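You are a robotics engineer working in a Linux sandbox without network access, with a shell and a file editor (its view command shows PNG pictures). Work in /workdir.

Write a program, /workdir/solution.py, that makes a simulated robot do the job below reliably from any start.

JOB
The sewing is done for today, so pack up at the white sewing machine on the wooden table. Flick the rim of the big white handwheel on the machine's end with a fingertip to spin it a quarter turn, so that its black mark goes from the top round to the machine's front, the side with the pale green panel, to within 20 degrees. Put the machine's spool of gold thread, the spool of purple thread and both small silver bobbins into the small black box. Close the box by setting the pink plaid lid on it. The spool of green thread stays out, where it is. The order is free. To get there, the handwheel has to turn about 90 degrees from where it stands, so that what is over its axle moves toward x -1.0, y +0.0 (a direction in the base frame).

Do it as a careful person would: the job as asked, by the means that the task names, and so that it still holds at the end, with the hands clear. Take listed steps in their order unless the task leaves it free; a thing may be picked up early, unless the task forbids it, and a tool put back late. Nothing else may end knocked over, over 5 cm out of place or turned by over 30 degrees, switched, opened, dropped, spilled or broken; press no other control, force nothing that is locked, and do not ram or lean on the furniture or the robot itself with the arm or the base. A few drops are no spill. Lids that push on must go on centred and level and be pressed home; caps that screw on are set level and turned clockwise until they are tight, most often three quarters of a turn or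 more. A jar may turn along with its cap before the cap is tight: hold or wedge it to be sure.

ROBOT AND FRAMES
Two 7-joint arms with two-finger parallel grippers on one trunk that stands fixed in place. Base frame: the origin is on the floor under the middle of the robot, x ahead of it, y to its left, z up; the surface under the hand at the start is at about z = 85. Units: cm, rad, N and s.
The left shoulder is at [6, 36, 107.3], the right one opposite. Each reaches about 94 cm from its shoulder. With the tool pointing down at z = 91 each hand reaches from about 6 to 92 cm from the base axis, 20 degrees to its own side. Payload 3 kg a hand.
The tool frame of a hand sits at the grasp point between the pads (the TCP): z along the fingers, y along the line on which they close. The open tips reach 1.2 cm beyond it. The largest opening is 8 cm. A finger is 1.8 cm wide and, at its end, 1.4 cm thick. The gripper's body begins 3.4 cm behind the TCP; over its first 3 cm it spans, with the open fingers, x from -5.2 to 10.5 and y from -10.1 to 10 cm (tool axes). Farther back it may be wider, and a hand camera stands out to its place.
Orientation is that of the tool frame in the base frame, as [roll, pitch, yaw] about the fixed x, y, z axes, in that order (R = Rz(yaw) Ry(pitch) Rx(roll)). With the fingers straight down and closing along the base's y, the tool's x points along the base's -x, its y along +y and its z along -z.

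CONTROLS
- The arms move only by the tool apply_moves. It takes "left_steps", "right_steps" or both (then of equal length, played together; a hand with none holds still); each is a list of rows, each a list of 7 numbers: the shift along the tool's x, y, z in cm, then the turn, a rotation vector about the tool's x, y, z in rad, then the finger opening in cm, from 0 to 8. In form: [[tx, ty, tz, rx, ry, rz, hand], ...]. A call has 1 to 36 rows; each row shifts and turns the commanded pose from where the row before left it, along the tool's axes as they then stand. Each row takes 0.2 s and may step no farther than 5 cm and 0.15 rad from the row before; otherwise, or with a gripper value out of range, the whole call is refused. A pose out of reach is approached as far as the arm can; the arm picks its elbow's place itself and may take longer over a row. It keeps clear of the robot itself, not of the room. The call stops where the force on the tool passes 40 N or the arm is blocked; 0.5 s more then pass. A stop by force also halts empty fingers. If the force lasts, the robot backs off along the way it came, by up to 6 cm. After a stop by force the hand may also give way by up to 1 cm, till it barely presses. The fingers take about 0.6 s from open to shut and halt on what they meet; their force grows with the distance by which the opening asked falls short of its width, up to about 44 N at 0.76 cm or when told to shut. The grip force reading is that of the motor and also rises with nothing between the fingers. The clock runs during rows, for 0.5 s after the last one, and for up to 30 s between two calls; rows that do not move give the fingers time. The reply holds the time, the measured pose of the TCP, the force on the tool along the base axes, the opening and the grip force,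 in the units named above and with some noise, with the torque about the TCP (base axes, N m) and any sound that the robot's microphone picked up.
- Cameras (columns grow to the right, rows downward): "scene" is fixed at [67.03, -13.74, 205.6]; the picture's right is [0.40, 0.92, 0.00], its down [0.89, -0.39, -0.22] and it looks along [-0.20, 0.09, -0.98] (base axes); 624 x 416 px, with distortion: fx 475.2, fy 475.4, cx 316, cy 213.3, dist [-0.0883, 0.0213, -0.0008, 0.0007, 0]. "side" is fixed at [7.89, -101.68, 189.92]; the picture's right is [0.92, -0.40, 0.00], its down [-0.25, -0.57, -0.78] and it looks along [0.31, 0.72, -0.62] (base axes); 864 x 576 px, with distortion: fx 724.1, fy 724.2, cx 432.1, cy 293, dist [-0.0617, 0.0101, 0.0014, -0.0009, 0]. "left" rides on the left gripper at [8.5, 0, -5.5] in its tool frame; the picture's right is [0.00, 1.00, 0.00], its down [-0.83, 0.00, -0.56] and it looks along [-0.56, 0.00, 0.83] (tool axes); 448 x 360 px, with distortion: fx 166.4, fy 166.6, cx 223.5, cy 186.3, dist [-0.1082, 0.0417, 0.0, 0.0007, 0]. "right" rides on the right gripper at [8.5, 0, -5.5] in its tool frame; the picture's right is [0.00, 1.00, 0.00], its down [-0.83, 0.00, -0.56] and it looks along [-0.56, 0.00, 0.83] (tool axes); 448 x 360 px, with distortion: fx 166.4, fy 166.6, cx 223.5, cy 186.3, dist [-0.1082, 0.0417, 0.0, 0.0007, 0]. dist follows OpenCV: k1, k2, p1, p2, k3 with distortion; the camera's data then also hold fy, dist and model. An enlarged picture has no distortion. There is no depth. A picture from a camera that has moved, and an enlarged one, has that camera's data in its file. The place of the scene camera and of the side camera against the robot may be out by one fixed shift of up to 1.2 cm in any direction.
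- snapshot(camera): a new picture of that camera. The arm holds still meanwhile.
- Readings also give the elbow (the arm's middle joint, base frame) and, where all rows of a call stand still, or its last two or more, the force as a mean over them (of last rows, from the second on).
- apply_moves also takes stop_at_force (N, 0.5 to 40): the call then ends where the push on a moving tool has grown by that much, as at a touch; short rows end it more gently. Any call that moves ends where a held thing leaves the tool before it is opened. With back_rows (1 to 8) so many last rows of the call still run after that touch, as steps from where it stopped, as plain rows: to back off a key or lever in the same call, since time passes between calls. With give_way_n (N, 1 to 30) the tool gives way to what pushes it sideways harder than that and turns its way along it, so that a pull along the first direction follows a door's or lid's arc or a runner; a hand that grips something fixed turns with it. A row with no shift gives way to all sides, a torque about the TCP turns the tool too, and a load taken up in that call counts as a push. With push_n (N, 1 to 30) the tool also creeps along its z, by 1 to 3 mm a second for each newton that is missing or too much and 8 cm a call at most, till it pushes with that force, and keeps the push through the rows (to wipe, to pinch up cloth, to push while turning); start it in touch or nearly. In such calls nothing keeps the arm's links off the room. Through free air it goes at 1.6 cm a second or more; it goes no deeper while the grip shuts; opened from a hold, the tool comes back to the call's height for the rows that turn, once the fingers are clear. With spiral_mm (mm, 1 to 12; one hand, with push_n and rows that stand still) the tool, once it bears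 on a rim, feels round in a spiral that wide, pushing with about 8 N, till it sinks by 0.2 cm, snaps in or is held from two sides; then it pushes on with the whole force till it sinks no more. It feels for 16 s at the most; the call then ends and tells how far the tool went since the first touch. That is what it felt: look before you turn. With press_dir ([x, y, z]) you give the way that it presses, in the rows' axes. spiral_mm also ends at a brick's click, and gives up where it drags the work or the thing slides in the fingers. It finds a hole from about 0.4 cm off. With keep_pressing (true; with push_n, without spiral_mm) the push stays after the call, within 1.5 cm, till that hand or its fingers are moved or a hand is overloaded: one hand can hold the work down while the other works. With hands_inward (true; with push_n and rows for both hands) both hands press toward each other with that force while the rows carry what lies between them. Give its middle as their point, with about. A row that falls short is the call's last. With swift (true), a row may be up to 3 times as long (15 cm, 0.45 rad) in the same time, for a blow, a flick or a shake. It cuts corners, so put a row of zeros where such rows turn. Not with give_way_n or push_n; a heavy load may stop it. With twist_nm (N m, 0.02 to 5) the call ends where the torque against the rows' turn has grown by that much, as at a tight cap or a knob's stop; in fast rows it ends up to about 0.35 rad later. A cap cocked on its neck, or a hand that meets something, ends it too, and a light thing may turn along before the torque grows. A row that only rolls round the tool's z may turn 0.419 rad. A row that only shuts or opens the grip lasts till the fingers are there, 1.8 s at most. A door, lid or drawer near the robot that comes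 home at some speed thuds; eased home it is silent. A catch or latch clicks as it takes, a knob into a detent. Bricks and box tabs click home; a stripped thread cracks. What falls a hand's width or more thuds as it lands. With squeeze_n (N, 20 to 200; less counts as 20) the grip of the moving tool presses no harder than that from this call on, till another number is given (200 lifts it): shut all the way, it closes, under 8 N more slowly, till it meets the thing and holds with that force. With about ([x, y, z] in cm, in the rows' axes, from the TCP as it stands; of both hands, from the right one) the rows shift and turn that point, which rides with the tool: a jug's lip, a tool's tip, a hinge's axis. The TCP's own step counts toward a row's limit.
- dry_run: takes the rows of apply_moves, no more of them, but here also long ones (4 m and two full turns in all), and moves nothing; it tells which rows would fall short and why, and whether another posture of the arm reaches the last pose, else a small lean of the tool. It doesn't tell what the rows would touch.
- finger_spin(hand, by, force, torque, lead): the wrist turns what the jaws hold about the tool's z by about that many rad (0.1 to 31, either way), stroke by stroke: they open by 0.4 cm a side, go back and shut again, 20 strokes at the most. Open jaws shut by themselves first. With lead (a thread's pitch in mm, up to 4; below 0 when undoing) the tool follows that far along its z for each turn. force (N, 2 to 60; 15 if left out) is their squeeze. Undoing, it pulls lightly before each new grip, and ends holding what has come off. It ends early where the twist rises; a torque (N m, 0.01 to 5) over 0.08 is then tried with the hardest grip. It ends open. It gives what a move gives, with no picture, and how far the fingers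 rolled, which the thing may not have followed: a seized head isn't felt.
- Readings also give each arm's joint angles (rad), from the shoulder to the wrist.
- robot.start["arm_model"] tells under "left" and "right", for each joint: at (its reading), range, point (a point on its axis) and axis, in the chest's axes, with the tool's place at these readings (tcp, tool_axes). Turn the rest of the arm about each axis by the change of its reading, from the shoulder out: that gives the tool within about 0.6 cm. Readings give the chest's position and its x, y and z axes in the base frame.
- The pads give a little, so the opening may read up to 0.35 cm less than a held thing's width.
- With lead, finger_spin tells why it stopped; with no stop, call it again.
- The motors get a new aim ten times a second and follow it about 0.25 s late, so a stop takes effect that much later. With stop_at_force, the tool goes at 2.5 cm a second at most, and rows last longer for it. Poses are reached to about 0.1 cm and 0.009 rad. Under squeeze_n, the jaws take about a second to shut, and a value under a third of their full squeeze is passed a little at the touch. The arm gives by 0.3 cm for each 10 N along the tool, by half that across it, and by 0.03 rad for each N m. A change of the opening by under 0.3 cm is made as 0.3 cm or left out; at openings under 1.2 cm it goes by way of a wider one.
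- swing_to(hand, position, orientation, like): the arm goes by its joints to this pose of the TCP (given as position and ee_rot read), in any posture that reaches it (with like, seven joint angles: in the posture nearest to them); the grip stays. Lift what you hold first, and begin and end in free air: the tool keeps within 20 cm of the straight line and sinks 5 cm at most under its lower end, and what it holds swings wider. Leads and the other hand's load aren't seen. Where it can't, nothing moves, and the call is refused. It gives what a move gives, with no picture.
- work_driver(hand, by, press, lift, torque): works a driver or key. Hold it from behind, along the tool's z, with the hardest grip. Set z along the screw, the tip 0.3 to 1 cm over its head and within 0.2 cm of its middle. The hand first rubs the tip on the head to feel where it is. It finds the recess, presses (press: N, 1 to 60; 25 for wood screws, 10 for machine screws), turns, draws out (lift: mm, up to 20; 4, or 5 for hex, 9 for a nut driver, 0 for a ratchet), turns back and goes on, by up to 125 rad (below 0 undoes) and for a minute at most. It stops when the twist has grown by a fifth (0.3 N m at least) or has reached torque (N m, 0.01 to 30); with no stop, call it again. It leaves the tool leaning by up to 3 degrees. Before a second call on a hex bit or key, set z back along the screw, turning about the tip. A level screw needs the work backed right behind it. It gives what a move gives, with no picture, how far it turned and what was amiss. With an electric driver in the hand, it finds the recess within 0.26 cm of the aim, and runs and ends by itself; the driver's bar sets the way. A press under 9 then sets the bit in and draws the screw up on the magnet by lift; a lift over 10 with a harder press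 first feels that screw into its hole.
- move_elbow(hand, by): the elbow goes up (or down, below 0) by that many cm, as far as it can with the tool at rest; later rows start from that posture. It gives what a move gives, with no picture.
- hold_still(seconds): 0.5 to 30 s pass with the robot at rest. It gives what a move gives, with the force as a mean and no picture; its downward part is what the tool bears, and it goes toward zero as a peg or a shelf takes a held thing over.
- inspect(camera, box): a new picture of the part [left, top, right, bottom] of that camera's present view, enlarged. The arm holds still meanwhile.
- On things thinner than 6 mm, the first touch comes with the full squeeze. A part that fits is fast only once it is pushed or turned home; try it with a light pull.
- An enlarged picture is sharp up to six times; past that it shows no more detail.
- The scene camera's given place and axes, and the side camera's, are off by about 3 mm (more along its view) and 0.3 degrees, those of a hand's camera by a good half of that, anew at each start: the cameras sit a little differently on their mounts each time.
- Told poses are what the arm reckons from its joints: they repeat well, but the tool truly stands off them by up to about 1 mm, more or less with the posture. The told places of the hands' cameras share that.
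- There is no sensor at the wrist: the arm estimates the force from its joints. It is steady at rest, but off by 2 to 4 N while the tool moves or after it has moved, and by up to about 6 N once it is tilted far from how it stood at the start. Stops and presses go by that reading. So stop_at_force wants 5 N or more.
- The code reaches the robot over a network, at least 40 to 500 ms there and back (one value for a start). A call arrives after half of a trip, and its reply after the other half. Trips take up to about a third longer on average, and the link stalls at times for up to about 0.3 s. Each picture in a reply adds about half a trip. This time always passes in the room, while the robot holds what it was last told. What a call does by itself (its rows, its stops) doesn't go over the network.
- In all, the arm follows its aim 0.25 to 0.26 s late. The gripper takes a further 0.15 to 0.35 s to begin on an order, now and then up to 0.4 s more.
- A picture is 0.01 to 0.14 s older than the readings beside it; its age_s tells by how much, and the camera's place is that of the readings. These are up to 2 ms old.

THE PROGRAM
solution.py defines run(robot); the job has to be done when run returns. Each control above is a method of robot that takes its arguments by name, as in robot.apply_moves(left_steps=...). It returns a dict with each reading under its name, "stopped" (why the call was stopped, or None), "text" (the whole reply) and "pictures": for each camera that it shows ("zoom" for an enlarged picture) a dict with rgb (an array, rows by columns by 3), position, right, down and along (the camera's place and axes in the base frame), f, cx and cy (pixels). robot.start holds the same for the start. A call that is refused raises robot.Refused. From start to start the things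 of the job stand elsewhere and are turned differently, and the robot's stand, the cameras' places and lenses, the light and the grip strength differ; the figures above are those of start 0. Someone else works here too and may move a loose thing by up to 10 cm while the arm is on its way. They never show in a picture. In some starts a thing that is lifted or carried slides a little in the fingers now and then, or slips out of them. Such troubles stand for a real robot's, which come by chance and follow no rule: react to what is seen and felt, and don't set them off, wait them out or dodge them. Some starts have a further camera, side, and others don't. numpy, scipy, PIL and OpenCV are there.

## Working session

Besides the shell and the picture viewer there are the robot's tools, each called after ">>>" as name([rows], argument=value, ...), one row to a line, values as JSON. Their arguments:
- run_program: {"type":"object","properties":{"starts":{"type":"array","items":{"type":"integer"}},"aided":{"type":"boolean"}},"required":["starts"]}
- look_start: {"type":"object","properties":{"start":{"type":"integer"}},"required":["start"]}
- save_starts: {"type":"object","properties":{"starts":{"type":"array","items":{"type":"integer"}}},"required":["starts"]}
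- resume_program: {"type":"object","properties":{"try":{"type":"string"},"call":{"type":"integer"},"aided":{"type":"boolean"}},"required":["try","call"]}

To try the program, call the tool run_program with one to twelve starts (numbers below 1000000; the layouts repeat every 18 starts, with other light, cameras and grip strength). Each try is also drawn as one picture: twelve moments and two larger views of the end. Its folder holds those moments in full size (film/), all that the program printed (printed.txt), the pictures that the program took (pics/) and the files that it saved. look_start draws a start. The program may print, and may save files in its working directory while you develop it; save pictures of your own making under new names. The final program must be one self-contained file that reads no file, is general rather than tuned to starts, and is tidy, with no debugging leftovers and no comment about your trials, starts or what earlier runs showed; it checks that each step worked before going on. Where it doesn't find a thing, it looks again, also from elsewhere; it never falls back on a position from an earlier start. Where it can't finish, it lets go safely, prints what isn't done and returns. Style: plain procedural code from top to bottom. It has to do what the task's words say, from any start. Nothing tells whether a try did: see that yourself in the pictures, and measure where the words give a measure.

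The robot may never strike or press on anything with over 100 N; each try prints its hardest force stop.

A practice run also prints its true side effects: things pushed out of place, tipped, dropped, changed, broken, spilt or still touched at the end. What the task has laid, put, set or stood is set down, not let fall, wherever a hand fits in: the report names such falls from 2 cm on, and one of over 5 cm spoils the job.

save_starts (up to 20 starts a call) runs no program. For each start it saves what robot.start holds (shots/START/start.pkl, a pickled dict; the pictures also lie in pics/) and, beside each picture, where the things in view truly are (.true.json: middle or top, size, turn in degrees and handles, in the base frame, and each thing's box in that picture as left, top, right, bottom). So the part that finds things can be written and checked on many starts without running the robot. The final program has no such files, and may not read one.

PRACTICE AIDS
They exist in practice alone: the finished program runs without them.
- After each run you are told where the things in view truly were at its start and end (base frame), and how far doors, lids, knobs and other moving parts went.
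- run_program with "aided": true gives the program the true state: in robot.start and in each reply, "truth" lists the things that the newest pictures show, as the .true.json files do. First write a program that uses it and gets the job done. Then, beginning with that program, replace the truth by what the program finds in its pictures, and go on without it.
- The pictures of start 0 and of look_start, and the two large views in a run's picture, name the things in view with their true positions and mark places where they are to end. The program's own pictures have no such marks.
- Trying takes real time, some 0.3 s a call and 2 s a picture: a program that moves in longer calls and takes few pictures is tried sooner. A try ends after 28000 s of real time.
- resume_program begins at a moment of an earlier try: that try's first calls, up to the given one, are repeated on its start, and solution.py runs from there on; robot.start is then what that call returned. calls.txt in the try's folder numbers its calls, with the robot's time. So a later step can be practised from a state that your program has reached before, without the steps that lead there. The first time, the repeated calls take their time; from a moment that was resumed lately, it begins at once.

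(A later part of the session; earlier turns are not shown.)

>>> run_program(starts=[222,223,224,225,226,227,228,229,230,231,232,233], aided=false)

```text
start 222: the program ran to its end; ended at 470 s after 293 calls; force stops 0; side effects: none; picture: runs/039_start222/film.png
truly, at the start (base frame, cm): handwheel middle [74.0, 16.9, 109.0], turned to -0.0 degrees (shut 0.0, open 360.0); bobbin middle [43.5, 31.7, 85.6], turned 113.0 degrees; black pin box middle [34.1, 12.9, 87.6], turned 45.0 degrees; bobbin middle [51.2, 21.5, 85.6], turned -21.0 degrees; gold topstitching thread middle [76.5, 25.0, 116.6], turned -90.0 degrees; thread spool middle [41.7, -23.0, 87.1], turned 63.0 degrees; plaid box lid middle [32.3, 30.3, 86.2], turned -44.0 degrees; stitch dial middle [63.5, 26.7, 107.2], turned to -40.0 degrees (shut -40.0, open 40.0); presser foot lever middle [67.0, 44.9, 103.2], turned to 0.0 degrees (shut 0.0, open 45.0)
truly, at the end (base frame, cm): handwheel middle [74.0, 16.9, 109.0], turned to 88.1 degrees (shut 0.0, open 360.0); bobbin middle [36.9, 13.9, 86.0], turned 72.0 degrees; black pin box middle [34.1, 12.6, 87.6], turned 45.0 degrees; bobbin middle [35.4, 15.4, 86.0], turned -36.0 degrees; gold topstitching thread middle [34.4, 11.0, 87.5], turned 38.0 degrees; thread spool middle [33.6, 13.8, 87.5], turned 153.0 degrees; plaid box lid middle [34.1, 12.6, 89.6], turned 45.0 degrees; stitch dial middle [63.5, 26.7, 107.2], turned to -40.0 degrees (shut -40.0, open 40.0)
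truly, parts that move: handwheel turns from 0 (shut) to 360 (open) degrees: -0 at the start, -0 to 88.1 on the way, 88.1 at the end; stitch dial turns from -40 (shut) to 40 (open) degrees: -40 at the start, -40 to -40 on the way, -40 at the end; presser foot lever turns from 0 (shut) to 45 (open) degrees: 0 at the start, 0 to 0 on the way, 0 at the end; start and stop key slides from 0 (shut) to 2 (open) mm: -0 at the start, -0 to -0 on the way, -0 at the end; iron heat dial turns from 0 (shut) to 270 (open) degrees: 0 at the start, 0 to 0 on the way, 0 at the end; presser foot slides from 0 (shut) to 10 (open) mm: 0 at the start, 0 to 0 on the way, 0 at the end; sewing machine power key slides from 0 (shut) to 2 (open) mm: -0 at the start, -0 to -0 on the way, -0 at the end
All done.

start 223: the program ran to its end; ended at 471 s after 251 calls; force stops 0; side effects: none; picture: runs/039_start223/film.png
truly, at the start (base frame, cm): handwheel middle [84.0, 6.9, 109.0], turned to -0.0 degrees (shut 0.0, open 360.0); bobbin middle [54.8, 13.3, 85.6], turned -164.0 degrees; black pin box middle [40.0, -5.6, 87.6], turned -20.0 degrees; bobbin middle [69.5, 34.0, 85.6], turned -39.0 degrees; gold topstitching thread middle [86.5, 15.0, 116.6], turned -90.0 degrees; thread spool middle [52.0, -34.1, 87.1], turned -67.0 degrees; plaid box lid middle [38.8, 11.7, 86.2], turned -116.0 degrees
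truly, at the end (base frame, cm): handwheel middle [84.0, 6.9, 109.0], turned to 79.8 degrees (shut 0.0, open 360.0); bobbin middle [37.8, -3.8, 86.0], turned 82.0 degrees; black pin box middle [40.0, -5.9, 87.6], turned -21.0 degrees; bobbin middle [36.7, -6.0, 86.0], turned -156.0 degrees; gold topstitching thread middle [40.8, -5.3, 87.5], turned -29.0 degrees; thread spool middle [38.9, -6.9, 87.5], turned 2.0 degrees; plaid box lid middle [40.0, -5.9, 89.6], turned 159.0 degrees
truly, parts that move: handwheel turns from 0 (shut) to 360 (open) degrees: -0 at the start, -0 to 79.8 on the way, 79.8 at the end; stitch dial turns from -40 (shut) to 40 (open) degrees: -40 at the start, -40 to -40 on the way, -40 at the end; iron heat dial turns from 0 (shut) to 270 (open) degrees: 0 at the start, 0 to 0 on the way, 0 at the end; presser foot lever turns from 0 (shut) to 45 (open) degrees: 0 at the start, 0 to 0 on the way, 0 at the end
All done.

start 224: the program ran to its end; ended at 388 s after 258 calls; force stops 0; side effects: none; picture: runs/039_start224/film.png
truly, at the start (base frame, cm): handwheel middle [69.0, 1.9, 109.0], turned to -0.0 degrees (shut 0.0, open 360.0); bobbin middle [39.8, 26.7, 85.6], turned 76.0 degrees; black pin box middle [40.9, -1.1, 87.6], turned 77.0 degrees; bobbin middle [35.8, 22.5, 85.6], turned 90.0 degrees; gold topstitching thread middle [71.5, 10.0, 116.6], turned -90.0 degrees; thread spool middle [30.0, -10.8, 87.1], turned -76.0 degrees; plaid box lid middle [26.3, 9.4, 86.2], turned -160.0 degrees; stitch dial middle [58.5, 11.7, 107.2], turned to -40.0 degrees (shut -40.0, open 40.0); presser foot lever middle [62.0, 29.9, 103.2], turned to 0.0 degrees (shut 0.0, open 45.0)
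truly, at the end (base frame, cm): handwheel middle [69.0, 1.9, 109.0], turned to 85.9 degrees (shut 0.0, open 360.0); bobbin middle [42.9, 1.3, 86.0], turned -4.0 degrees; black pin box middle [41.1, -1.5, 87.6], turned 77.0 degrees; bobbin middle [40.2, 1.9, 86.0], turned 46.0 degrees; gold topstitching thread middle [39.9, -0.6, 87.5], turned -30.0 degrees; thread spool middle [42.0, -2.5, 87.5], turned -74.0 degrees; plaid box lid middle [41.1, -1.5, 89.6], turned -103.0 degrees
truly, parts that move: handwheel turns from 0 (shut) to 360 (open) degrees: -0 at the start, -0 to 85.9 on the way, 85.9 at the end; stitch dial turns from -40 (shut) to 40 (open) degrees: -40 at the start, -40 to -40 on the way, -40 at the end; presser foot lever turns from 0 (shut) to 45 (open) degrees: 0 at the start, 0 to 0 on the way, 0 at the end; iron heat dial turns from 0 (shut) to 270 (open) degrees: 0 at the start, 0 to 0 on the way, 0 at the end; sewing machine power key slides from 0 (shut) to 2 (open) mm: -0 at the start, -0 to -0 on the way, -0 at the end; feed dog slides from 0 (shut) to 5 (open) mm: 2.5 at the start, 2.5 to 2.5 on the way, 2.5 at the end
All done.

start 225: the program ran to its end; ended at 371 s after 234 calls; force stops 0; side effects: none; picture: runs/039_start225/film.png
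truly, at the start (base frame, cm): handwheel middle [84.0, 6.9, 109.0], turned to -0.0 degrees (shut 0.0, open 360.0); bobbin middle [52.9, 7.2, 85.6], turned -1.0 degrees; black pin box middle [48.1, -3.0, 87.6], turned 139.0 degrees; bobbin middle [60.1, 16.5, 85.6], turned -166.0 degrees; gold topstitching thread middle [86.5, 15.0, 116.6], turned -90.0 degrees; thread spool middle [47.5, -11.8, 87.1], turned 150.0 degrees; plaid box lid middle [44.7, 17.0, 86.2], turned 50.0 degrees; stitch dial middle [73.5, 16.7, 107.2], turned to -40.0 degrees (shut -40.0, open 40.0)
truly, at the end (base frame, cm): handwheel middle [84.0, 6.9, 109.0], turned to 81.9 degrees (shut 0.0, open 360.0); bobbin middle [46.8, 0.0, 86.0], turned -14.0 degrees; black pin box middle [48.3, -2.8, 87.6], turned 139.0 degrees; bobbin middle [45.1, -1.9, 86.0], turned -157.0 degrees; gold topstitching thread middle [49.7, -2.7, 87.5], turned -42.0 degrees; thread spool middle [46.9, -3.5, 87.5], turned -101.0 degrees; plaid box lid middle [48.3, -2.8, 89.6], turned 139.0 degrees
truly, parts that move: handwheel turns from 0 (shut) to 360 (open) degrees: -0 at the start, -0 to 81.9 on the way, 81.9 at the end; stitch dial turns from -40 (shut) to 40 (open) degrees: -40 at the start, -40 to -40 on the way, -40 at the end; iron heat dial turns from 0 (shut) to 270 (open) degrees: 0 at the start, 0 to 0 on the way, 0 at the end; presser foot lever turns from 0 (shut) to 45 (open) degrees: 0 at the start, 0 to 0 on the way, 0 at the end; sewing machine power key slides from 0 (shut) to 2 (open) mm: -0 at the start, -0 to -0 on the way, -0 at the end
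All done.

start 226: the program ran to its end; ended at 503 s after 278 calls; force stops 0; side effects: none; picture: runs/039_start226/film.png
truly, at the start (base frame, cm): handwheel middle [74.0, 6.9, 109.0], turned to -0.0 degrees (shut 0.0, open 360.0); bobbin middle [61.0, 19.0, 85.6], turned -158.0 degrees; black pin box middle [42.0, -4.6, 87.6], turned 167.0 degrees; bobbin middle [56.9, 30.8, 85.6], turned 137.0 degrees; gold topstitching thread middle [76.5, 15.0, 116.6], turned -90.0 degrees; thread spool middle [28.6, -25.0, 87.1], turned -97.0 degrees; plaid box lid middle [40.0, 21.1, 86.2], turned 172.0 degrees
truly, at the end (base frame, cm): handwheel middle [74.0, 6.9, 109.0], turned to 83.6 degrees (shut 0.0, open 360.0); bobbin middle [45.1, -6.3, 86.0], turned 104.0 degrees; black pin box middle [42.4, -4.4, 87.6], turned 167.0 degrees; bobbin middle [45.6, -3.8, 86.0], turned 14.0 degrees; gold topstitching thread middle [42.7, -5.8, 87.5], turned -163.0 degrees; thread spool middle [41.7, -3.1, 87.5], turned -155.0 degrees; plaid box lid middle [42.4, -4.4, 89.6], turned 167.0 degrees
truly, parts that move: handwheel turns from 0 (shut) to 360 (open) degrees: -0 at the start, -0 to 83.6 on the way, 83.6 at the end; stitch dial turns from -40 (shut) to 40 (open) degrees: -40 at the start, -40 to -40 on the way, -40 at the end; iron heat dial turns from 0 (shut) to 270 (open) degrees: 0 at the start, 0 to 0 on the way, 0 at the end; presser foot lever turns from 0 (shut) to 45 (open) degrees: 0 at the start, 0 to 0 on the way, 0 at the end
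All done.

start 227: the program ran to its end; ended at 462 s after 280 calls; force stops 0; side effects: none; picture: runs/039_start227/film.png
truly, at the start (base frame, cm): handwheel middle [74.0, 6.9, 109.0], turned to -0.0 degrees (shut 0.0, open 360.0); bobbin middle [36.0, 24.0, 85.6], turned 39.0 degrees; black pin box middle [40.3, -8.8, 87.6], turned -72.0 degrees; bobbin middle [40.6, 23.4, 85.6], turned 105.0 degrees; gold topstitching thread middle [76.5, 15.0, 116.6], turned -90.0 degrees; thread spool middle [31.9, -19.8, 87.1], turned -143.0 degrees; plaid box lid middle [27.2, 2.1, 86.2], turned 9.0 degrees; stitch dial middle [63.5, 16.7, 107.2], turned to -40.0 degrees (shut -40.0, open 40.0); presser foot lever middle [67.0, 34.9, 103.2], turned to 0.0 degrees (shut 0.0, open 45.0)
truly, at the end (base frame, cm): handwheel middle [74.0, 6.9, 109.0], turned to 88.7 degrees (shut 0.0, open 360.0); bobbin middle [37.4, -6.8, 86.0], turned 58.0 degrees; black pin box middle [39.9, -9.1, 87.6], turned -72.0 degrees; bobbin middle [39.8, -5.9, 86.0], turned 100.0 degrees; gold topstitching thread middle [40.9, -8.2, 87.5], turned -51.0 degrees; thread spool middle [39.0, -10.2, 87.5], turned -125.0 degrees; plaid box lid middle [39.8, -9.1, 89.6], turned -71.0 degrees
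truly, parts that move: handwheel turns from 0 (shut) to 360 (open) degrees: -0 at the start, -0 to 88.7 on the way, 88.7 at the end; stitch dial turns from -40 (shut) to 40 (open) degrees: -40 at the start, -40 to -40 on the way, -40 at the end; presser foot lever turns from 0 (shut) to 45 (open) degrees: 0 at the start, 0 to 0 on the way, 0 at the end; start and stop key slides from 0 (shut) to 2 (open) mm: -0 at the start, -0 to -0 on the way, -0 at the end; iron heat dial turns from 0 (shut) to 270 (open) degrees: 0 at the start, 0 to 0 on the way, 0 at the end
All done.

start 228: the program ran to its end; ended at 412 s after 283 calls; force stops 0; side effects: none; picture: runs/039_start228/film.png
truly, at the start (base frame, cm): handwheel middle [69.0, 6.9, 109.0], turned to -0.0 degrees (shut 0.0, open 360.0); bobbin middle [50.1, 12.7, 85.6], turned -96.0 degrees; black pin box middle [27.2, -9.4, 87.6], turned -22.0 degrees; bobbin middle [43.2, 5.5, 85.6], turned -18.0 degrees; gold topstitching thread middle [71.5, 15.0, 116.6], turned -90.0 degrees; thread spool middle [38.4, -32.5, 87.1], turned -94.0 degrees; plaid box lid middle [27.8, 4.1, 86.2], turned 7.0 degrees; stitch dial middle [58.5, 16.7, 107.2], turned to -40.0 degrees (shut -40.0, open 40.0)
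truly, at the end (base frame, cm): handwheel middle [69.0, 6.9, 109.0], turned to 87.7 degrees (shut 0.0, open 360.0); bobbin middle [31.1, -9.0, 86.0], turned 161.0 degrees; black pin box middle [27.7, -9.3, 87.6], turned -22.0 degrees; bobbin middle [30.1, -11.6, 86.0], turned -138.0 degrees; gold topstitching thread middle [26.5, -10.1, 87.5], turned -111.0 degrees; thread spool middle [28.9, -8.4, 87.5], turned 154.0 degrees; plaid box lid middle [27.7, -9.3, 89.6], turned -22.0 degrees; stitch dial middle [58.5, 16.7, 107.2], turned to -40.0 degrees (shut -40.0, open 40.0)
truly, parts that move: handwheel turns from 0 (shut) to 360 (open) degrees: -0 at the start, -0 to 87.7 on the way, 87.7 at the end; stitch dial turns from -40 (shut) to 40 (open) degrees: -40 at the start, -40 to -40 on the way, -40 at the end; iron heat dial turns from 0 (shut) to 270 (open) degrees: 0 at the start, 0 to 0 on the way, 0 at the end; presser foot lever turns from 0 (shut) to 45 (open) degrees: 0 at the start, 0 to 0 on the way, 0 at the end; presser foot slides from 0 (shut) to 10 (open) mm: 0 at the start, 0 to 0 on the way, 0 at the end; sewing machine power key slides from 0 (shut) to 2 (open) mm: -0 at the start, -0 to -0 on the way, -0 at the end
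All done.

start 229: the program ran to its end; ended at 372 s after 223 calls; force stops 0; side effects: none; picture: runs/039_start229/film.png
truly, at the start (base frame, cm): handwheel middle [79.0, 1.9, 109.0], turned to -0.0 degrees (shut 0.0, open 360.0); bobbin middle [49.1, -4.2, 85.6], turned -4.0 degrees; black pin box middle [36.5, -12.4, 87.6], turned -42.0 degrees; bobbin middle [42.3, 19.7, 85.6], turned -105.0 degrees; gold topstitching thread middle [81.5, 10.0, 116.6], turned -90.0 degrees; thread spool middle [34.7, -3.7, 87.1], turned 27.0 degrees; plaid box lid middle [32.6, 10.0, 86.2], turned 75.0 degrees; stitch dial middle [68.5, 11.7, 107.2], turned to -40.0 degrees (shut -40.0, open 40.0)
truly, at the end (base frame, cm): handwheel middle [79.0, 1.9, 109.0], turned to 80.9 degrees (shut 0.0, open 360.0); bobbin middle [37.8, -15.6, 86.0], turned -10.0 degrees; black pin box middle [36.8, -12.4, 87.6], turned -43.0 degrees; bobbin middle [39.7, -13.7, 86.0], turned 128.0 degrees; gold topstitching thread middle [35.3, -12.6, 87.5], turned -12.0 degrees; thread spool middle [38.2, -11.8, 87.5], turned 119.0 degrees; plaid box lid middle [36.9, -12.4, 89.6], turned 137.0 degrees
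truly, parts that move: handwheel turns from 0 (shut) to 360 (open) degrees: -0 at the start, -0 to 80.9 on the way, 80.9 at the end; stitch dial turns from -40 (shut) to 40 (open) degrees: -40 at the start, -40 to -40 on the way, -40 at the end; presser foot lever turns from 0 (shut) to 45 (open) degrees: 0 at the start, 0 to 0 on the way, 0 at the end
All done.

start 230: the program ran to its end; ended at 412 s after 293 calls; force stops 0; side effects: none; picture: runs/039_start230/film.png
truly, at the start (base frame, cm): handwheel middle [69.0, -3.1, 109.0], turned to -0.0 degrees (shut 0.0, open 360.0); bobbin middle [41.5, -4.8, 85.6], turned -17.0 degrees; black pin box middle [23.2, 1.8, 87.6], turned 143.0 degrees; bobbin middle [55.9, 29.3, 85.6], turned 22.0 degrees; gold topstitching thread middle [71.5, 5.0, 116.6], turned -90.0 degrees; thread spool middle [24.0, -7.2, 87.1], turned -177.0 degrees; plaid box lid middle [30.1, 15.2, 86.2], turned 56.0 degrees; start and stop key middle [61.4, 32.0, 104.0], slid to -0.0 (shut 0.0, open 0.2); presser foot lever middle [62.0, 24.9, 103.2], turned to 0.0 degrees (shut 0.0, open 45.0); stitch dial middle [58.5, 6.7, 107.2], turned to -40.0 degrees (shut -40.0, open 40.0); sewing machine middle [67.9, 17.4, 102.2], turned -90.0 degrees
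truly, at the end (base frame, cm): handwheel middle [69.0, -3.1, 109.0], turned to 88.1 degrees (shut 0.0, open 360.0); bobbin middle [22.1, 4.6, 86.0], turned 41.0 degrees; black pin box middle [23.7, 1.8, 87.6], turned 142.0 degrees; bobbin middle [20.6, 2.6, 86.0], turned 79.0 degrees; gold topstitching thread middle [25.1, 2.2, 87.5], turned -24.0 degrees; thread spool middle [22.5, 1.0, 87.5], turned -155.0 degrees; plaid box lid middle [23.7, 1.8, 89.6], turned 142.0 degrees; start and stop key middle [61.4, 32.0, 104.0], slid to -0.0 (shut 0.0, open 0.2)
truly, parts that move: handwheel turns from 0 (shut) to 360 (open) degrees: -0 at the start, -0 to 88.1 on the way, 88.1 at the end; start and stop key slides from 0 (shut) to 2 (open) mm: -0 at the start, -0 to -0 on the way, -0 at the end; presser foot lever turns from 0 (shut) to 45 (open) degrees: 0 at the start, 0 to 0 on the way, 0 at the end; stitch dial turns from -40 (shut) to 40 (open) degrees: -40 at the start, -40 to -40 on the way, -40 at the end; presser foot slides from 0 (shut) to 10 (open) mm: 0 at the start, 0 to 0 on the way, 0 at the end; sewing machine power key slides from 0 (shut) to 2 (open) mm: -0 at the start, -0 to -0 on the way, -0 at the end; iron heat dial turns from 0 (shut) to 270 (open) degrees: 0 at the start, 0 to 0 on the way, 0 at the end
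All done.

start 231: the program ran to its end; ended at 388 s after 246 calls; force stops 0; side effects: none; picture: runs/039_start231/film.png
truly, at the start (base frame, cm): handwheel middle [74.0, 6.9, 109.0], turned to -0.0 degrees (shut 0.0, open 360.0); bobbin middle [41.4, 18.5, 85.6], turned -62.0 degrees; black pin box middle [28.6, -10.2, 87.6], turned -130.0 degrees; bobbin middle [46.7, 24.9, 85.6], turned -74.0 degrees; gold topstitching thread middle [76.5, 15.0, 116.6], turned -90.0 degrees; thread spool middle [35.8, -26.6, 87.1], turned 116.0 degrees; plaid box lid middle [29.7, 7.9, 86.2], turned -101.0 degrees; stitch dial middle [63.5, 16.7, 107.2], turned to -40.0 degrees (shut -40.0, open 40.0)
truly, at the end (base frame, cm): handwheel middle [74.0, 6.9, 109.0], turned to 85.3 degrees (shut 0.0, open 360.0); bobbin middle [31.3, -8.6, 86.0], turned -103.0 degrees; black pin box middle [28.4, -9.9, 87.6], turned -130.0 degrees; bobbin middle [29.5, -7.0, 86.0], turned -67.0 degrees; gold topstitching thread middle [27.8, -8.7, 87.5], turned -100.0 degrees; thread spool middle [28.8, -11.4, 87.5], turned 76.0 degrees; plaid box lid middle [28.4, -9.9, 89.6], turned -130.0 degrees
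truly, parts that move: handwheel turns from 0 (shut) to 360 (open) degrees: -0 at the start, -0 to 85.3 on the way, 85.3 at the end; stitch dial turns from -40 (shut) to 40 (open) degrees: -40 at the start, -40 to -40 on the way, -40 at the end; iron heat dial turns from 0 (shut) to 270 (open) degrees: 0 at the start, 0 to 0 on the way, 0 at the end; presser foot lever turns from 0 (shut) to 45 (open) degrees: 0 at the start, 0 to 0 on the way, 0 at the end; presser foot slides from 0 (shut) to 10 (open) mm: 0 at the start, 0 to 0 on the way, 0 at the end
All done.

start 232: the program ran to its end; ended at 361 s after 262 calls; force stops 0; side effects: none; picture: runs/039_start232/film.png
truly, at the start (base frame, cm): handwheel middle [69.0, 1.9, 109.0], turned to -0.0 degrees (shut 0.0, open 360.0); bobbin middle [55.6, 31.3, 85.6], turned 42.0 degrees; black pin box middle [22.9, -3.1, 87.6], turned -93.0 degrees; bobbin middle [34.5, 0.5, 85.6], turned 138.0 degrees; gold topstitching thread middle [71.5, 10.0, 116.6], turned -90.0 degrees; thread spool middle [44.7, -32.2, 87.1], turned 159.0 degrees; plaid box lid middle [29.8, 13.1, 86.2], turned -146.0 degrees; stitch dial middle [58.5, 11.7, 107.2], turned to -40.0 degrees (shut -40.0, open 40.0); presser foot lever middle [62.0, 29.9, 103.2], turned to 0.0 degrees (shut 0.0, open 45.0)
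truly, at the end (base frame, cm): handwheel middle [69.0, 1.9, 109.0], turned to 86.5 degrees (shut 0.0, open 360.0); bobbin middle [21.8, -6.2, 86.0], turned 42.0 degrees; black pin box middle [23.2, -3.3, 87.6], turned -93.0 degrees; bobbin middle [24.2, -6.4, 86.0], turned 169.0 degrees; gold topstitching thread middle [22.1, -2.4, 87.5], turned -63.0 degrees; thread spool middle [24.4, -3.9, 87.5], turned 156.0 degrees; plaid box lid middle [23.2, -3.3, 89.6], turned -93.0 degrees
truly, parts that move: handwheel turns from 0 (shut) to 360 (open) degrees: -0 at the start, -0 to 86.5 on the way, 86.5 at the end; stitch dial turns from -40 (shut) to 40 (open) degrees: -40 at the start, -40 to -40 on the way, -40 at the end; presser foot lever turns from 0 (shut) to 45 (open) degrees: 0 at the start, 0 to 0 on the way, 0 at the end; start and stop key slides from 0 (shut) to 2 (open) mm: -0 at the start, -0 to -0 on the way, -0 at the end; iron heat dial turns from 0 (shut) to 270 (open) degrees: 0 at the start, 0 to 0 on the way, 0 at the end; sewing machine power key slides from 0 (shut) to 2 (open) mm: -0 at the start, -0 to -0 on the way, -0 at the end
All done.

start 233: the program ran to its end; ended at 407 s after 266 calls; force stops 0; side effects: none; picture: runs/039_start233/film.png
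truly, at the start (base frame, cm): handwheel middle [69.0, 1.9, 109.0], turned to -0.0 degrees (shut 0.0, open 360.0); bobbin middle [52.9, 28.4, 85.6], turned -53.0 degrees; black pin box middle [35.7, -5.9, 87.6], turned 2.0 degrees; bobbin middle [39.8, 27.7, 85.6], turned 49.0 degrees; gold topstitching thread middle [71.5, 10.0, 116.6], turned -90.0 degrees; thread spool middle [27.1, -33.8, 87.1], turned -33.0 degrees; plaid box lid middle [28.6, 17.9, 86.2], turned 128.0 degrees; stitch dial middle [58.5, 11.7, 107.2], turned to -40.0 degrees (shut -40.0, open 40.0); presser foot lever middle [62.0, 29.9, 103.2], turned to 0.0 degrees (shut 0.0, open 45.0)
truly, at the end (base frame, cm): handwheel middle [69.0, 1.9, 109.0], turned to 86.5 degrees (shut 0.0, open 360.0); bobbin middle [38.9, -4.4, 86.0], turned -132.0 degrees; black pin box middle [36.0, -5.5, 87.6], turned 2.0 degrees; bobbin middle [39.0, -6.7, 86.0], turned -43.0 degrees; gold topstitching thread middle [35.1, -6.8, 87.5], turned 166.0 degrees; thread spool middle [36.5, -4.3, 87.5], turned 45.0 degrees; plaid box lid middle [36.0, -5.6, 89.6], turned -178.0 degrees
truly, parts that move: handwheel turns from 0 (shut) to 360 (open) degrees: -0 at the start, -0 to 86.5 on the way, 86.5 at the end; stitch dial turns from -40 (shut) to 40 (open) degrees: -40 at the start, -40 to -40 on the way, -40 at the end; presser foot lever turns from 0 (shut) to 45 (open) degrees: 0 at the start, 0 to 0 on the way, 0 at the end; sewing machine power key slides from 0 (shut) to 2 (open) mm: -0 at the start, -0 to -0 on the way, -0 at the end; iron heat dial turns from 0 (shut) to 270 (open) degrees: 0 at the start, 0 to 0 on the way, 0 at the end; presser foot slides from 0 (shut) to 10 (open) mm: 0 at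 the start, 0 to 0 on the way, 0 at the end
All done.
```

```bash
cd /workdir; cmp solution.py dev/final_v039.py && echo same; cat dev/sheet034.py; ls runs | tail -30
```

```text
same
import sys, glob, json, os
from PIL import Image, ImageDraw
for s in sys.argv[1:]:
    d = f"runs/035_start{s}"
    times = {int(l.split()[0]): l.split()[1] for l in open(d + "/calls.txt")}
    files = [f for f in sorted(glob.glob(d + "/pics/*.png")) if not os.path.basename(f).startswith("000")]
    w, h, cols = 160, 128, 12
    rows = (len(files) + cols - 1) // cols
    sheet = Image.new("RGB", (w * cols, h * rows))
    for i, f in enumerate(files):
        im = Image.open(f).convert("RGB"); im.thumbnail((w, h))
        n = int(os.path.basename(f)[:3])
        ImageDraw.Draw(im).text((2, 2), f"{n} {times.get(n,'')}", fill=(255, 0, 0))
        sheet.paste(im, (i % cols * w, i // cols * h))
    sheet.save(f"v/sheet035_{s}.png")
    print(s, len(files), sheet.size)
036_start211
036_start212
036_start214
036_start215
036_start216
036_start219
037_start210
037_start212
037_start216
037_start219
038_start203
038_start205
038_start209
038_start210
038_start212
038_start214
038_start216
038_start219
039_start222
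039_start223
039_start224
039_start225
039_start226
039_start227
039_start228
039_start229
039_start230
039_start231
039_start232
039_start233
```

```bash
cd /workdir; sed -i 's/035_start/039_start/; s/sheet035/sheet039/' dev/sheet034.py; python dev/sheet034.py 222 223 224 225 226 227 228 229 230 231 232 233; for s in 222 223 224 225 226 227 228 229 230 231 232 233; do echo "== $s $(wc -l < runs/039_start$s/calls.txt)"; cat runs/039_start$s/printed.txt | head; done; ls runs/039_start222; head -20 runs/039_start222/calls.txt
```

```text
222 77 (1920, 896)
223 60 (1920, 640)
224 60 (1920, 640)
225 60 (1920, 640)
226 66 (1920, 768)
227 66 (1920, 768)
228 72 (1920, 768)
229 57 (1920, 640)
230 68 (1920, 768)
231 60 (1920, 640)
232 61 (1920, 768)
233 68 (1920, 768)
== 222 293
All done.
== 223 251
All done.
== 224 258
All done.
== 225 234
All done.
== 226 278
All done.
== 227 280
All done.
== 228 282
All done.
== 229 223
All done.
== 230 293
All done.
== 231 246
All done.
== 232 262
All done.
== 233 266
All done.
calls.txt
film
film.png
pics
printed.txt
solution.py
1 1.4 s apply_moves
2 1.6 s inspect
3 2.9 s apply_moves
4 3.0 s inspect
5 5.9 s apply_moves
6 8.0 s apply_moves
7 9.2 s hold_still
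8 9.4 s inspect
9 9.7 s inspect
10 11.5 s apply_moves
11 12.7 s hold_still
12 12.8 s inspect
13 13.1 s inspect
14 13.4 s inspect
15 13.7 s inspect
16 15.6 s apply_moves
17 17.5 s apply_moves
18 18.6 s hold_still
19 18.8 s inspect
20 19.1 s inspect
```

View /workdir/v/sheet039_222.png

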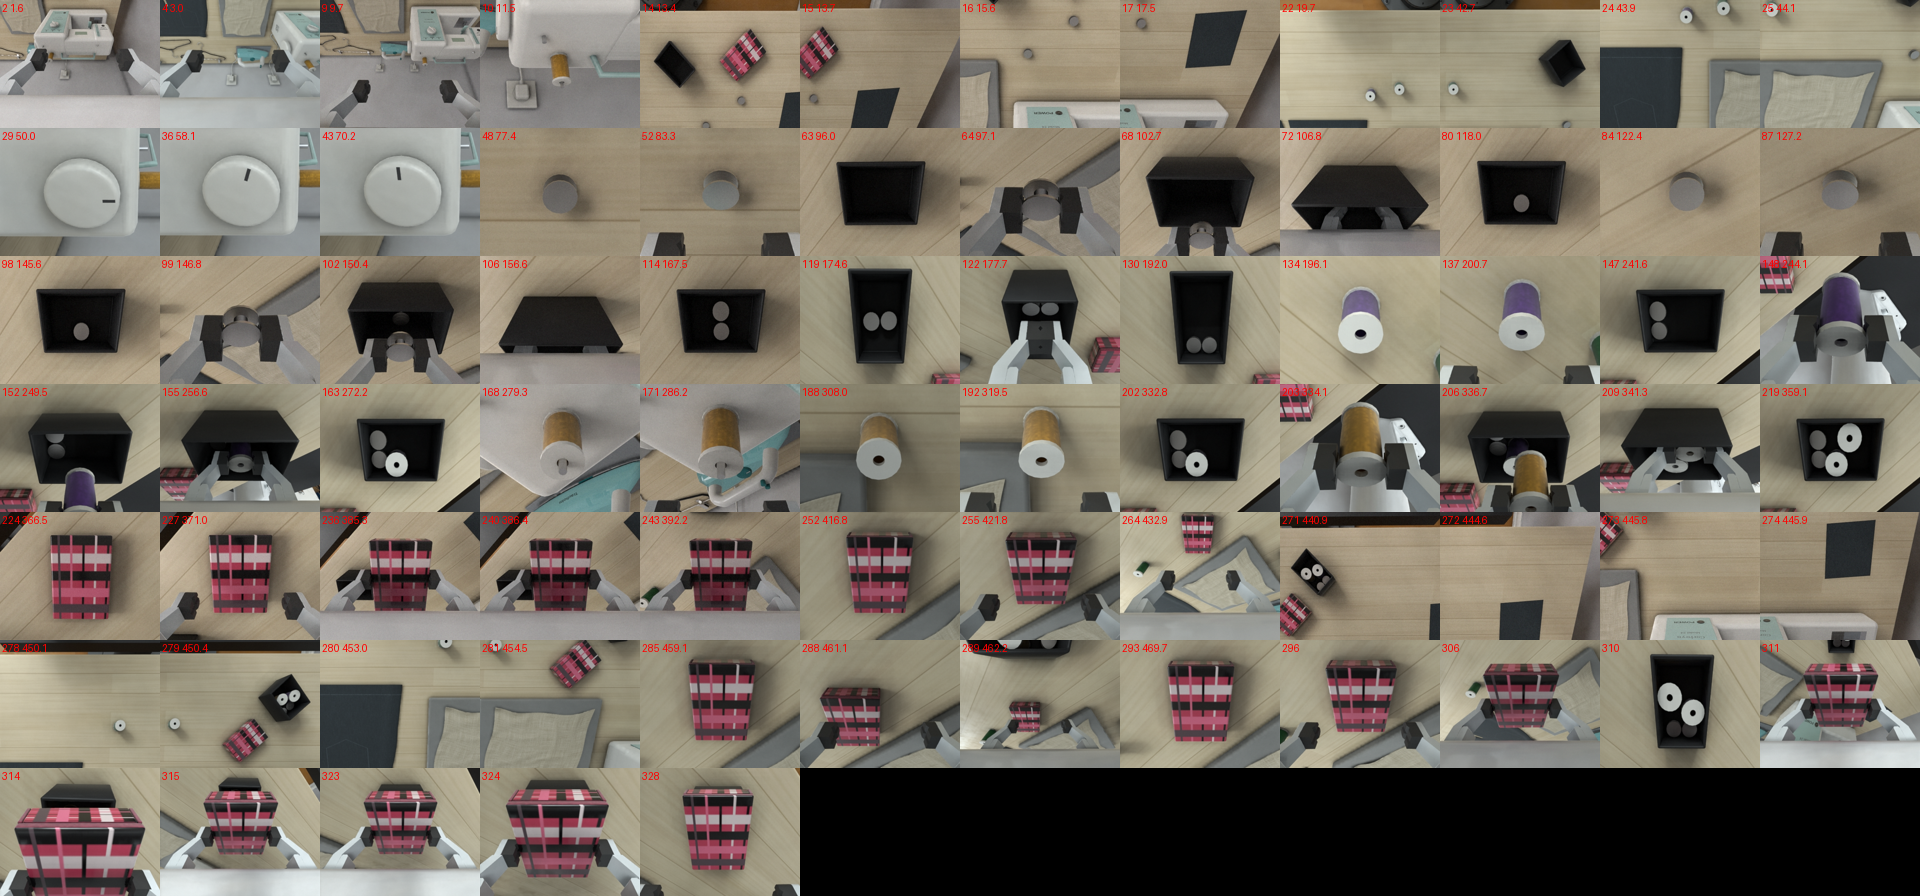

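View /workdir/v/sheet039_228.png

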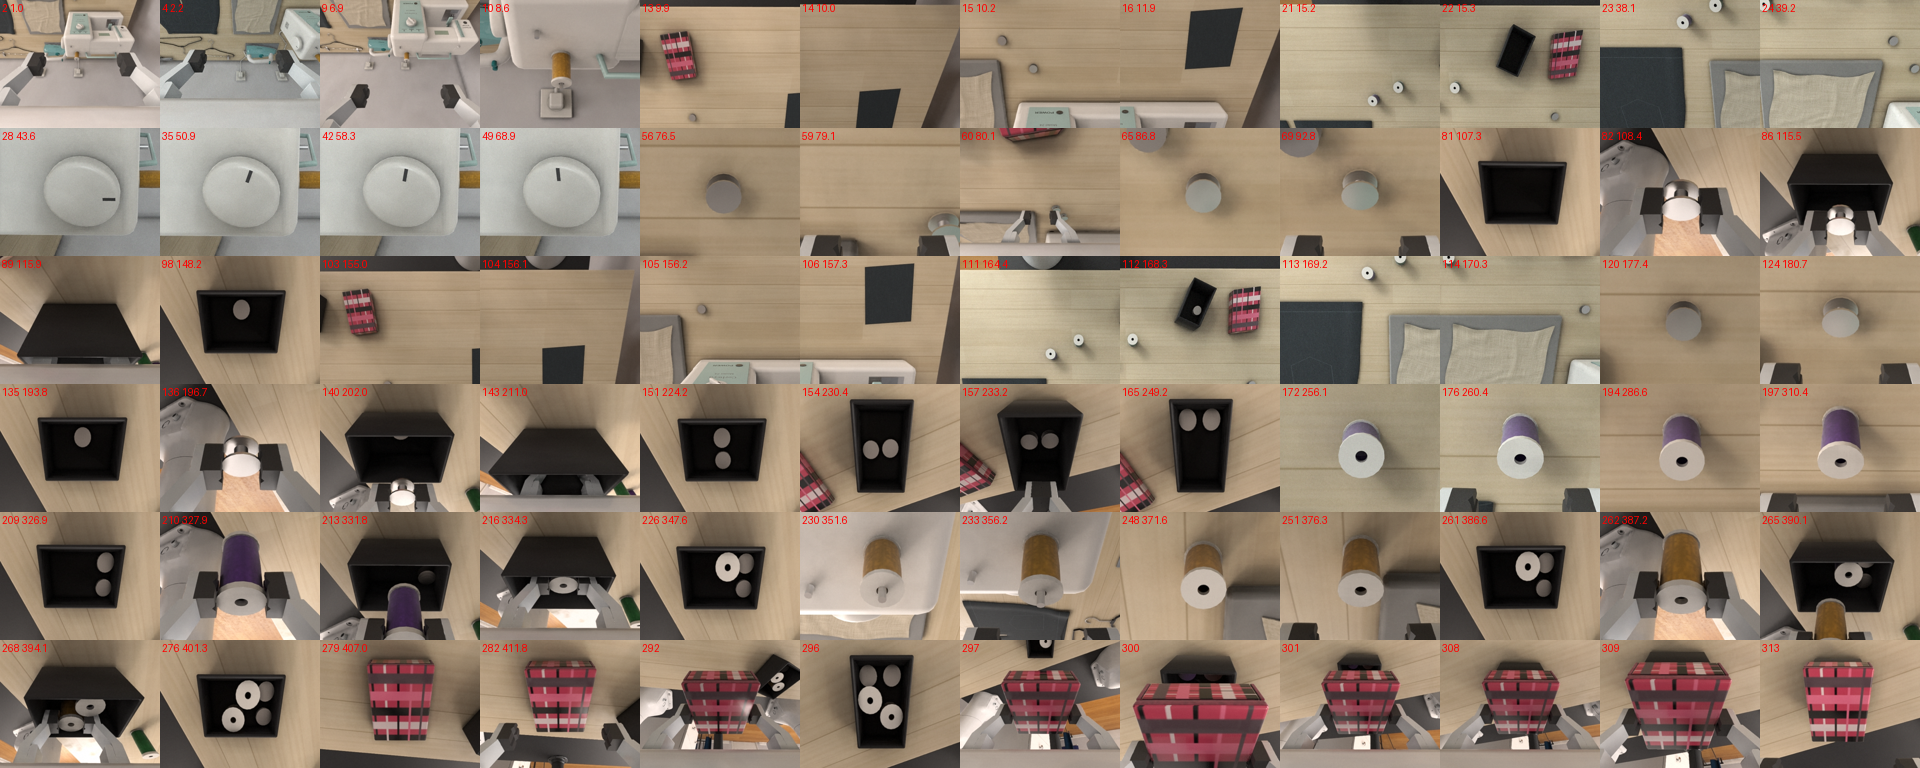

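```bash
cd /workdir; sed -n 215,250p runs/039_start222/calls.txt; ls runs/039_start222/film; ls runs/039_start222/pics | sed -n 100,160p | tr '\n' ' '; grep -n "^def " solution.py
```

```text
215 348.8 s apply_moves
216 353.4 s apply_moves
217 357.8 s apply_moves
218 359.0 s hold_still
219 359.1 s inspect
220 361.4 s apply_moves
221 362.6 s hold_still
222 362.8 s inspect
223 364.2 s apply_moves
224 366.5 s apply_moves
225 368.0 s apply_moves
226 369.4 s apply_moves
227 371.0 s hold_still
228 372.3 s apply_moves
229 373.4 s apply_moves
230 374.6 s hold_still
231 374.8 s inspect
232 376.4 s apply_moves
233 377.3 s apply_moves
234 381.7 s apply_moves
235 384.1 s apply_moves
236 385.3 s hold_still
237 385.5 s inspect
238 385.8 s inspect
239 386.1 s inspect
240 386.4 s inspect
241 389.0 s apply_moves
242 391.0 s apply_moves
243 392.2 s hold_still
244 392.4 s inspect
245 392.7 s inspect
246 393.0 s inspect
247 393.3 s inspect
248 412.6 s apply_moves
249 413.8 s hold_still
250 414.0 s inspect
00_0s.png
01_17s.png
02_63s.png
03_80s.png
04_104s.png
05_127s.png
06_165s.png
07_195s.png
08_272s.png
09_319s.png
10_413s.png
11_470s.png
206_zoom.png 209_zoom.json 209_zoom.png 219_zoom.json 219_zoom.png 224_zoom.json 224_zoom.png 227_zoom.json 227_zoom.png 236_zoom.json 236_zoom.png 240_zoom.json 240_zoom.png 243_zoom.json 243_zoom.png 252_zoom.json 252_zoom.png 255_zoom.json 255_zoom.png 264_zoom.json 264_zoom.png 271_zoom.json 271_zoom.png 272_zoom.json 272_zoom.png 273_zoom.json 273_zoom.png 274_zoom.json 274_zoom.png 278_zoom.json 278_zoom.png 279_zoom.json 279_zoom.png 280_zoom.json 280_zoom.png 281_zoom.json 281_zoom.png 285_zoom.json 285_zoom.png 288_zoom.json 288_zoom.png 289_zoom.json 289_zoom.png 293_zoom.json 293_zoom.png 296_zoom.json 296_zoom.png 306_zoom.json 306_zoom.png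 310_zoom.json 310_zoom.png 311_zoom.json 311_zoom.png 314_zoom.json 314_zoom.png 315_zoom.json 315_zoom.png 323_zoom.json 323_zoom.png 324_zoom.json 324_zoom.png 59:def turn(vector):
63:def wrap(angle, period=2 * np.pi):
67:def heading(angle):
71:def make_pose(position, yaw=0.0, lean=(0.0, 0.0)):
75:def shifted(pose, shift):
79:def at_height(pose, z):
83:def lean_axes(lean):
87:def tool_axes(pose):
91:def pose_of(position, axes, near):
99:def make_thing(kind, place, frame, score=0.0):
104:def frame_of(thing):
108:def middle_of(thing):
112:def tilt_of(frame):
116:def half_height(kind, frame):
122:def is_tipped(thing):
126:def on_machine(thing):
130:def grid(*values):
136:def measured(hand):
141:def steps_through(hand, goals, step, step_angle=0.13):
151:def move(hand, *goals, step=4.0, **options):
169:def feel_toward(hand, goal, force=7.0):
174:def rise(hand, z=HOVER):
178:def set_fingers(hand, opening, squeeze=20):
186:def grip_width(hand):
192:def arm_frames(hand, joints):
205:def solve_arm(hand, pose, joints):
222:def finger_points(opening):
229:def body_points():
238:def distance_to_block(points, size):
244:def distance_to_machine(points, parts=MACHINE_PARTS):
249:def distance_to_things(points, skip=None):
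255:def hand_clearance(pose, opening, skip=None):
262:def arm_clearance(hand, poses):
276:def path_clearance(hand, goals, opening):
281:def routes(start, goal):
294:def plan_travel(hand, goal):
308:def follow(hand, way):
322:def swing(hand, goal, like):
334:def untwist(hand):
341:def park_pose(hand):
345:def park(hand):
357:def travel(hand, goal):
376:def yaws_for(hand, yaw, period):
383:def choose_way(hand, options, opening, skip=None, wanted=1.2):
397:def strain(hand, place):
404:def hands_for(*places):
411:def lens_of(hand):
421:def look(hand, point, half):
437:def prepared(picture, position, depth, gains):
450:def project(picture, points):
455:def in_view(picture, points, border=4):
460:def sample(image, pixels, mode="constant"):
465:def colours_at(picture, points):
470:def edge_map(picture, blur):
483:def border(half, count):
493:def prism(half, near, far=None, weight=1.0):
504:def line(start, end, weight):
509:def outline_scores(picture, outline, places, frames, blur):
521:def best_pose(picture, outline, places, frames, blur):
527:def fit_outline(picture, outline, place, frame, free, blurs=(0.08, 0.04)):
567:def hsv_at(picture, points):
573:def ring_at(places, radius, height, count=8):
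577:def is_pink(picture, points):
581:def has_colours_of(picture, kind, places):
599:def thread_colour(picture, place, frame):
615:def sighting(picture, kind, place, frame, score):
620:def clearest(things):
629:def sightings(picture, kind, around, radius):
655:def patches(picture, colour, around, radius):
669:def specks(picture, around, radius):
680:def facing(axis, view):
687:def attitudes(kind, view):
701:def fallen_sighting(picture, kind, middle):
732:def things_of(kind):
736:def forget(thing):
740:def calibrate(hand):
752:def gold_on_pin(hand):
762:def find_gold_on_pin():
773:def search(hands=HANDS):
797:def note_fallen(picture, around):
807:def note_specks(seen):
819:def stands_free(thing, skip=None):
825:def close_sightings(picture, thing):
844:def look_again(hand, thing):
863:def note_contents(picture, box):
879:def packed(kind):
884:def in_hand(hand, kind):
903:def box_in_place(hand, box, within=0.3):
914:def lid_is_on(hand, box):
923:def see_wheel():
941:def wheel_pose(ahead, up, back=0.0):
946:def flick(half, depth):
957:def spin_wheel():
977:def slant_of(thing, pose):
983:def grip_pose(thing, yaw, lean):
997:def failed_yaws(thing):
1002:def grip_yaws(hand, thing):
1011:def grip_ways(hand, thing, most_slant, offset=0.0):
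1025:def way_to_grip(hand, thing, most_slant=np.pi):
1033:def holds(hand, kind):
1039:def let_go(hand, kind):
1044:def approach(hand, thing, most_slant):
1064:def close_fingers(hand, kind):
1079:def take(hand, thing, most_slant):
1100:def ways_to_set_aside(hand):
1123:def set_aside(hand):
1144:def ways_to_push(hand, thing):
1169:def push_clear(hand, thing):
1185:def to_fetch(kind):
1191:def locate(kind):
1202:def direct_hands(thing):
1211:def fetch(kind):
1241:def box_view(hand, box, kind):
1250:def look_into_box(hand, kind):
1266:def contents_along(side):
1273:def bobbin_side():
1278:def spot_margins(spots, kind, contents):
1300:def plan_spot(kind, contents):
1318:def stow(hand, kind):
1343:def push_bobbins_to_end():
1364:def pack(kind):
1384:def is_left_out(kind):
1390:def lid_pose(box, yaw, held, offset, height, tilt):
1397:def set_lid(hand):
1425:def close_box():
1440:def do_job(done):
1459:def run(robot):
```

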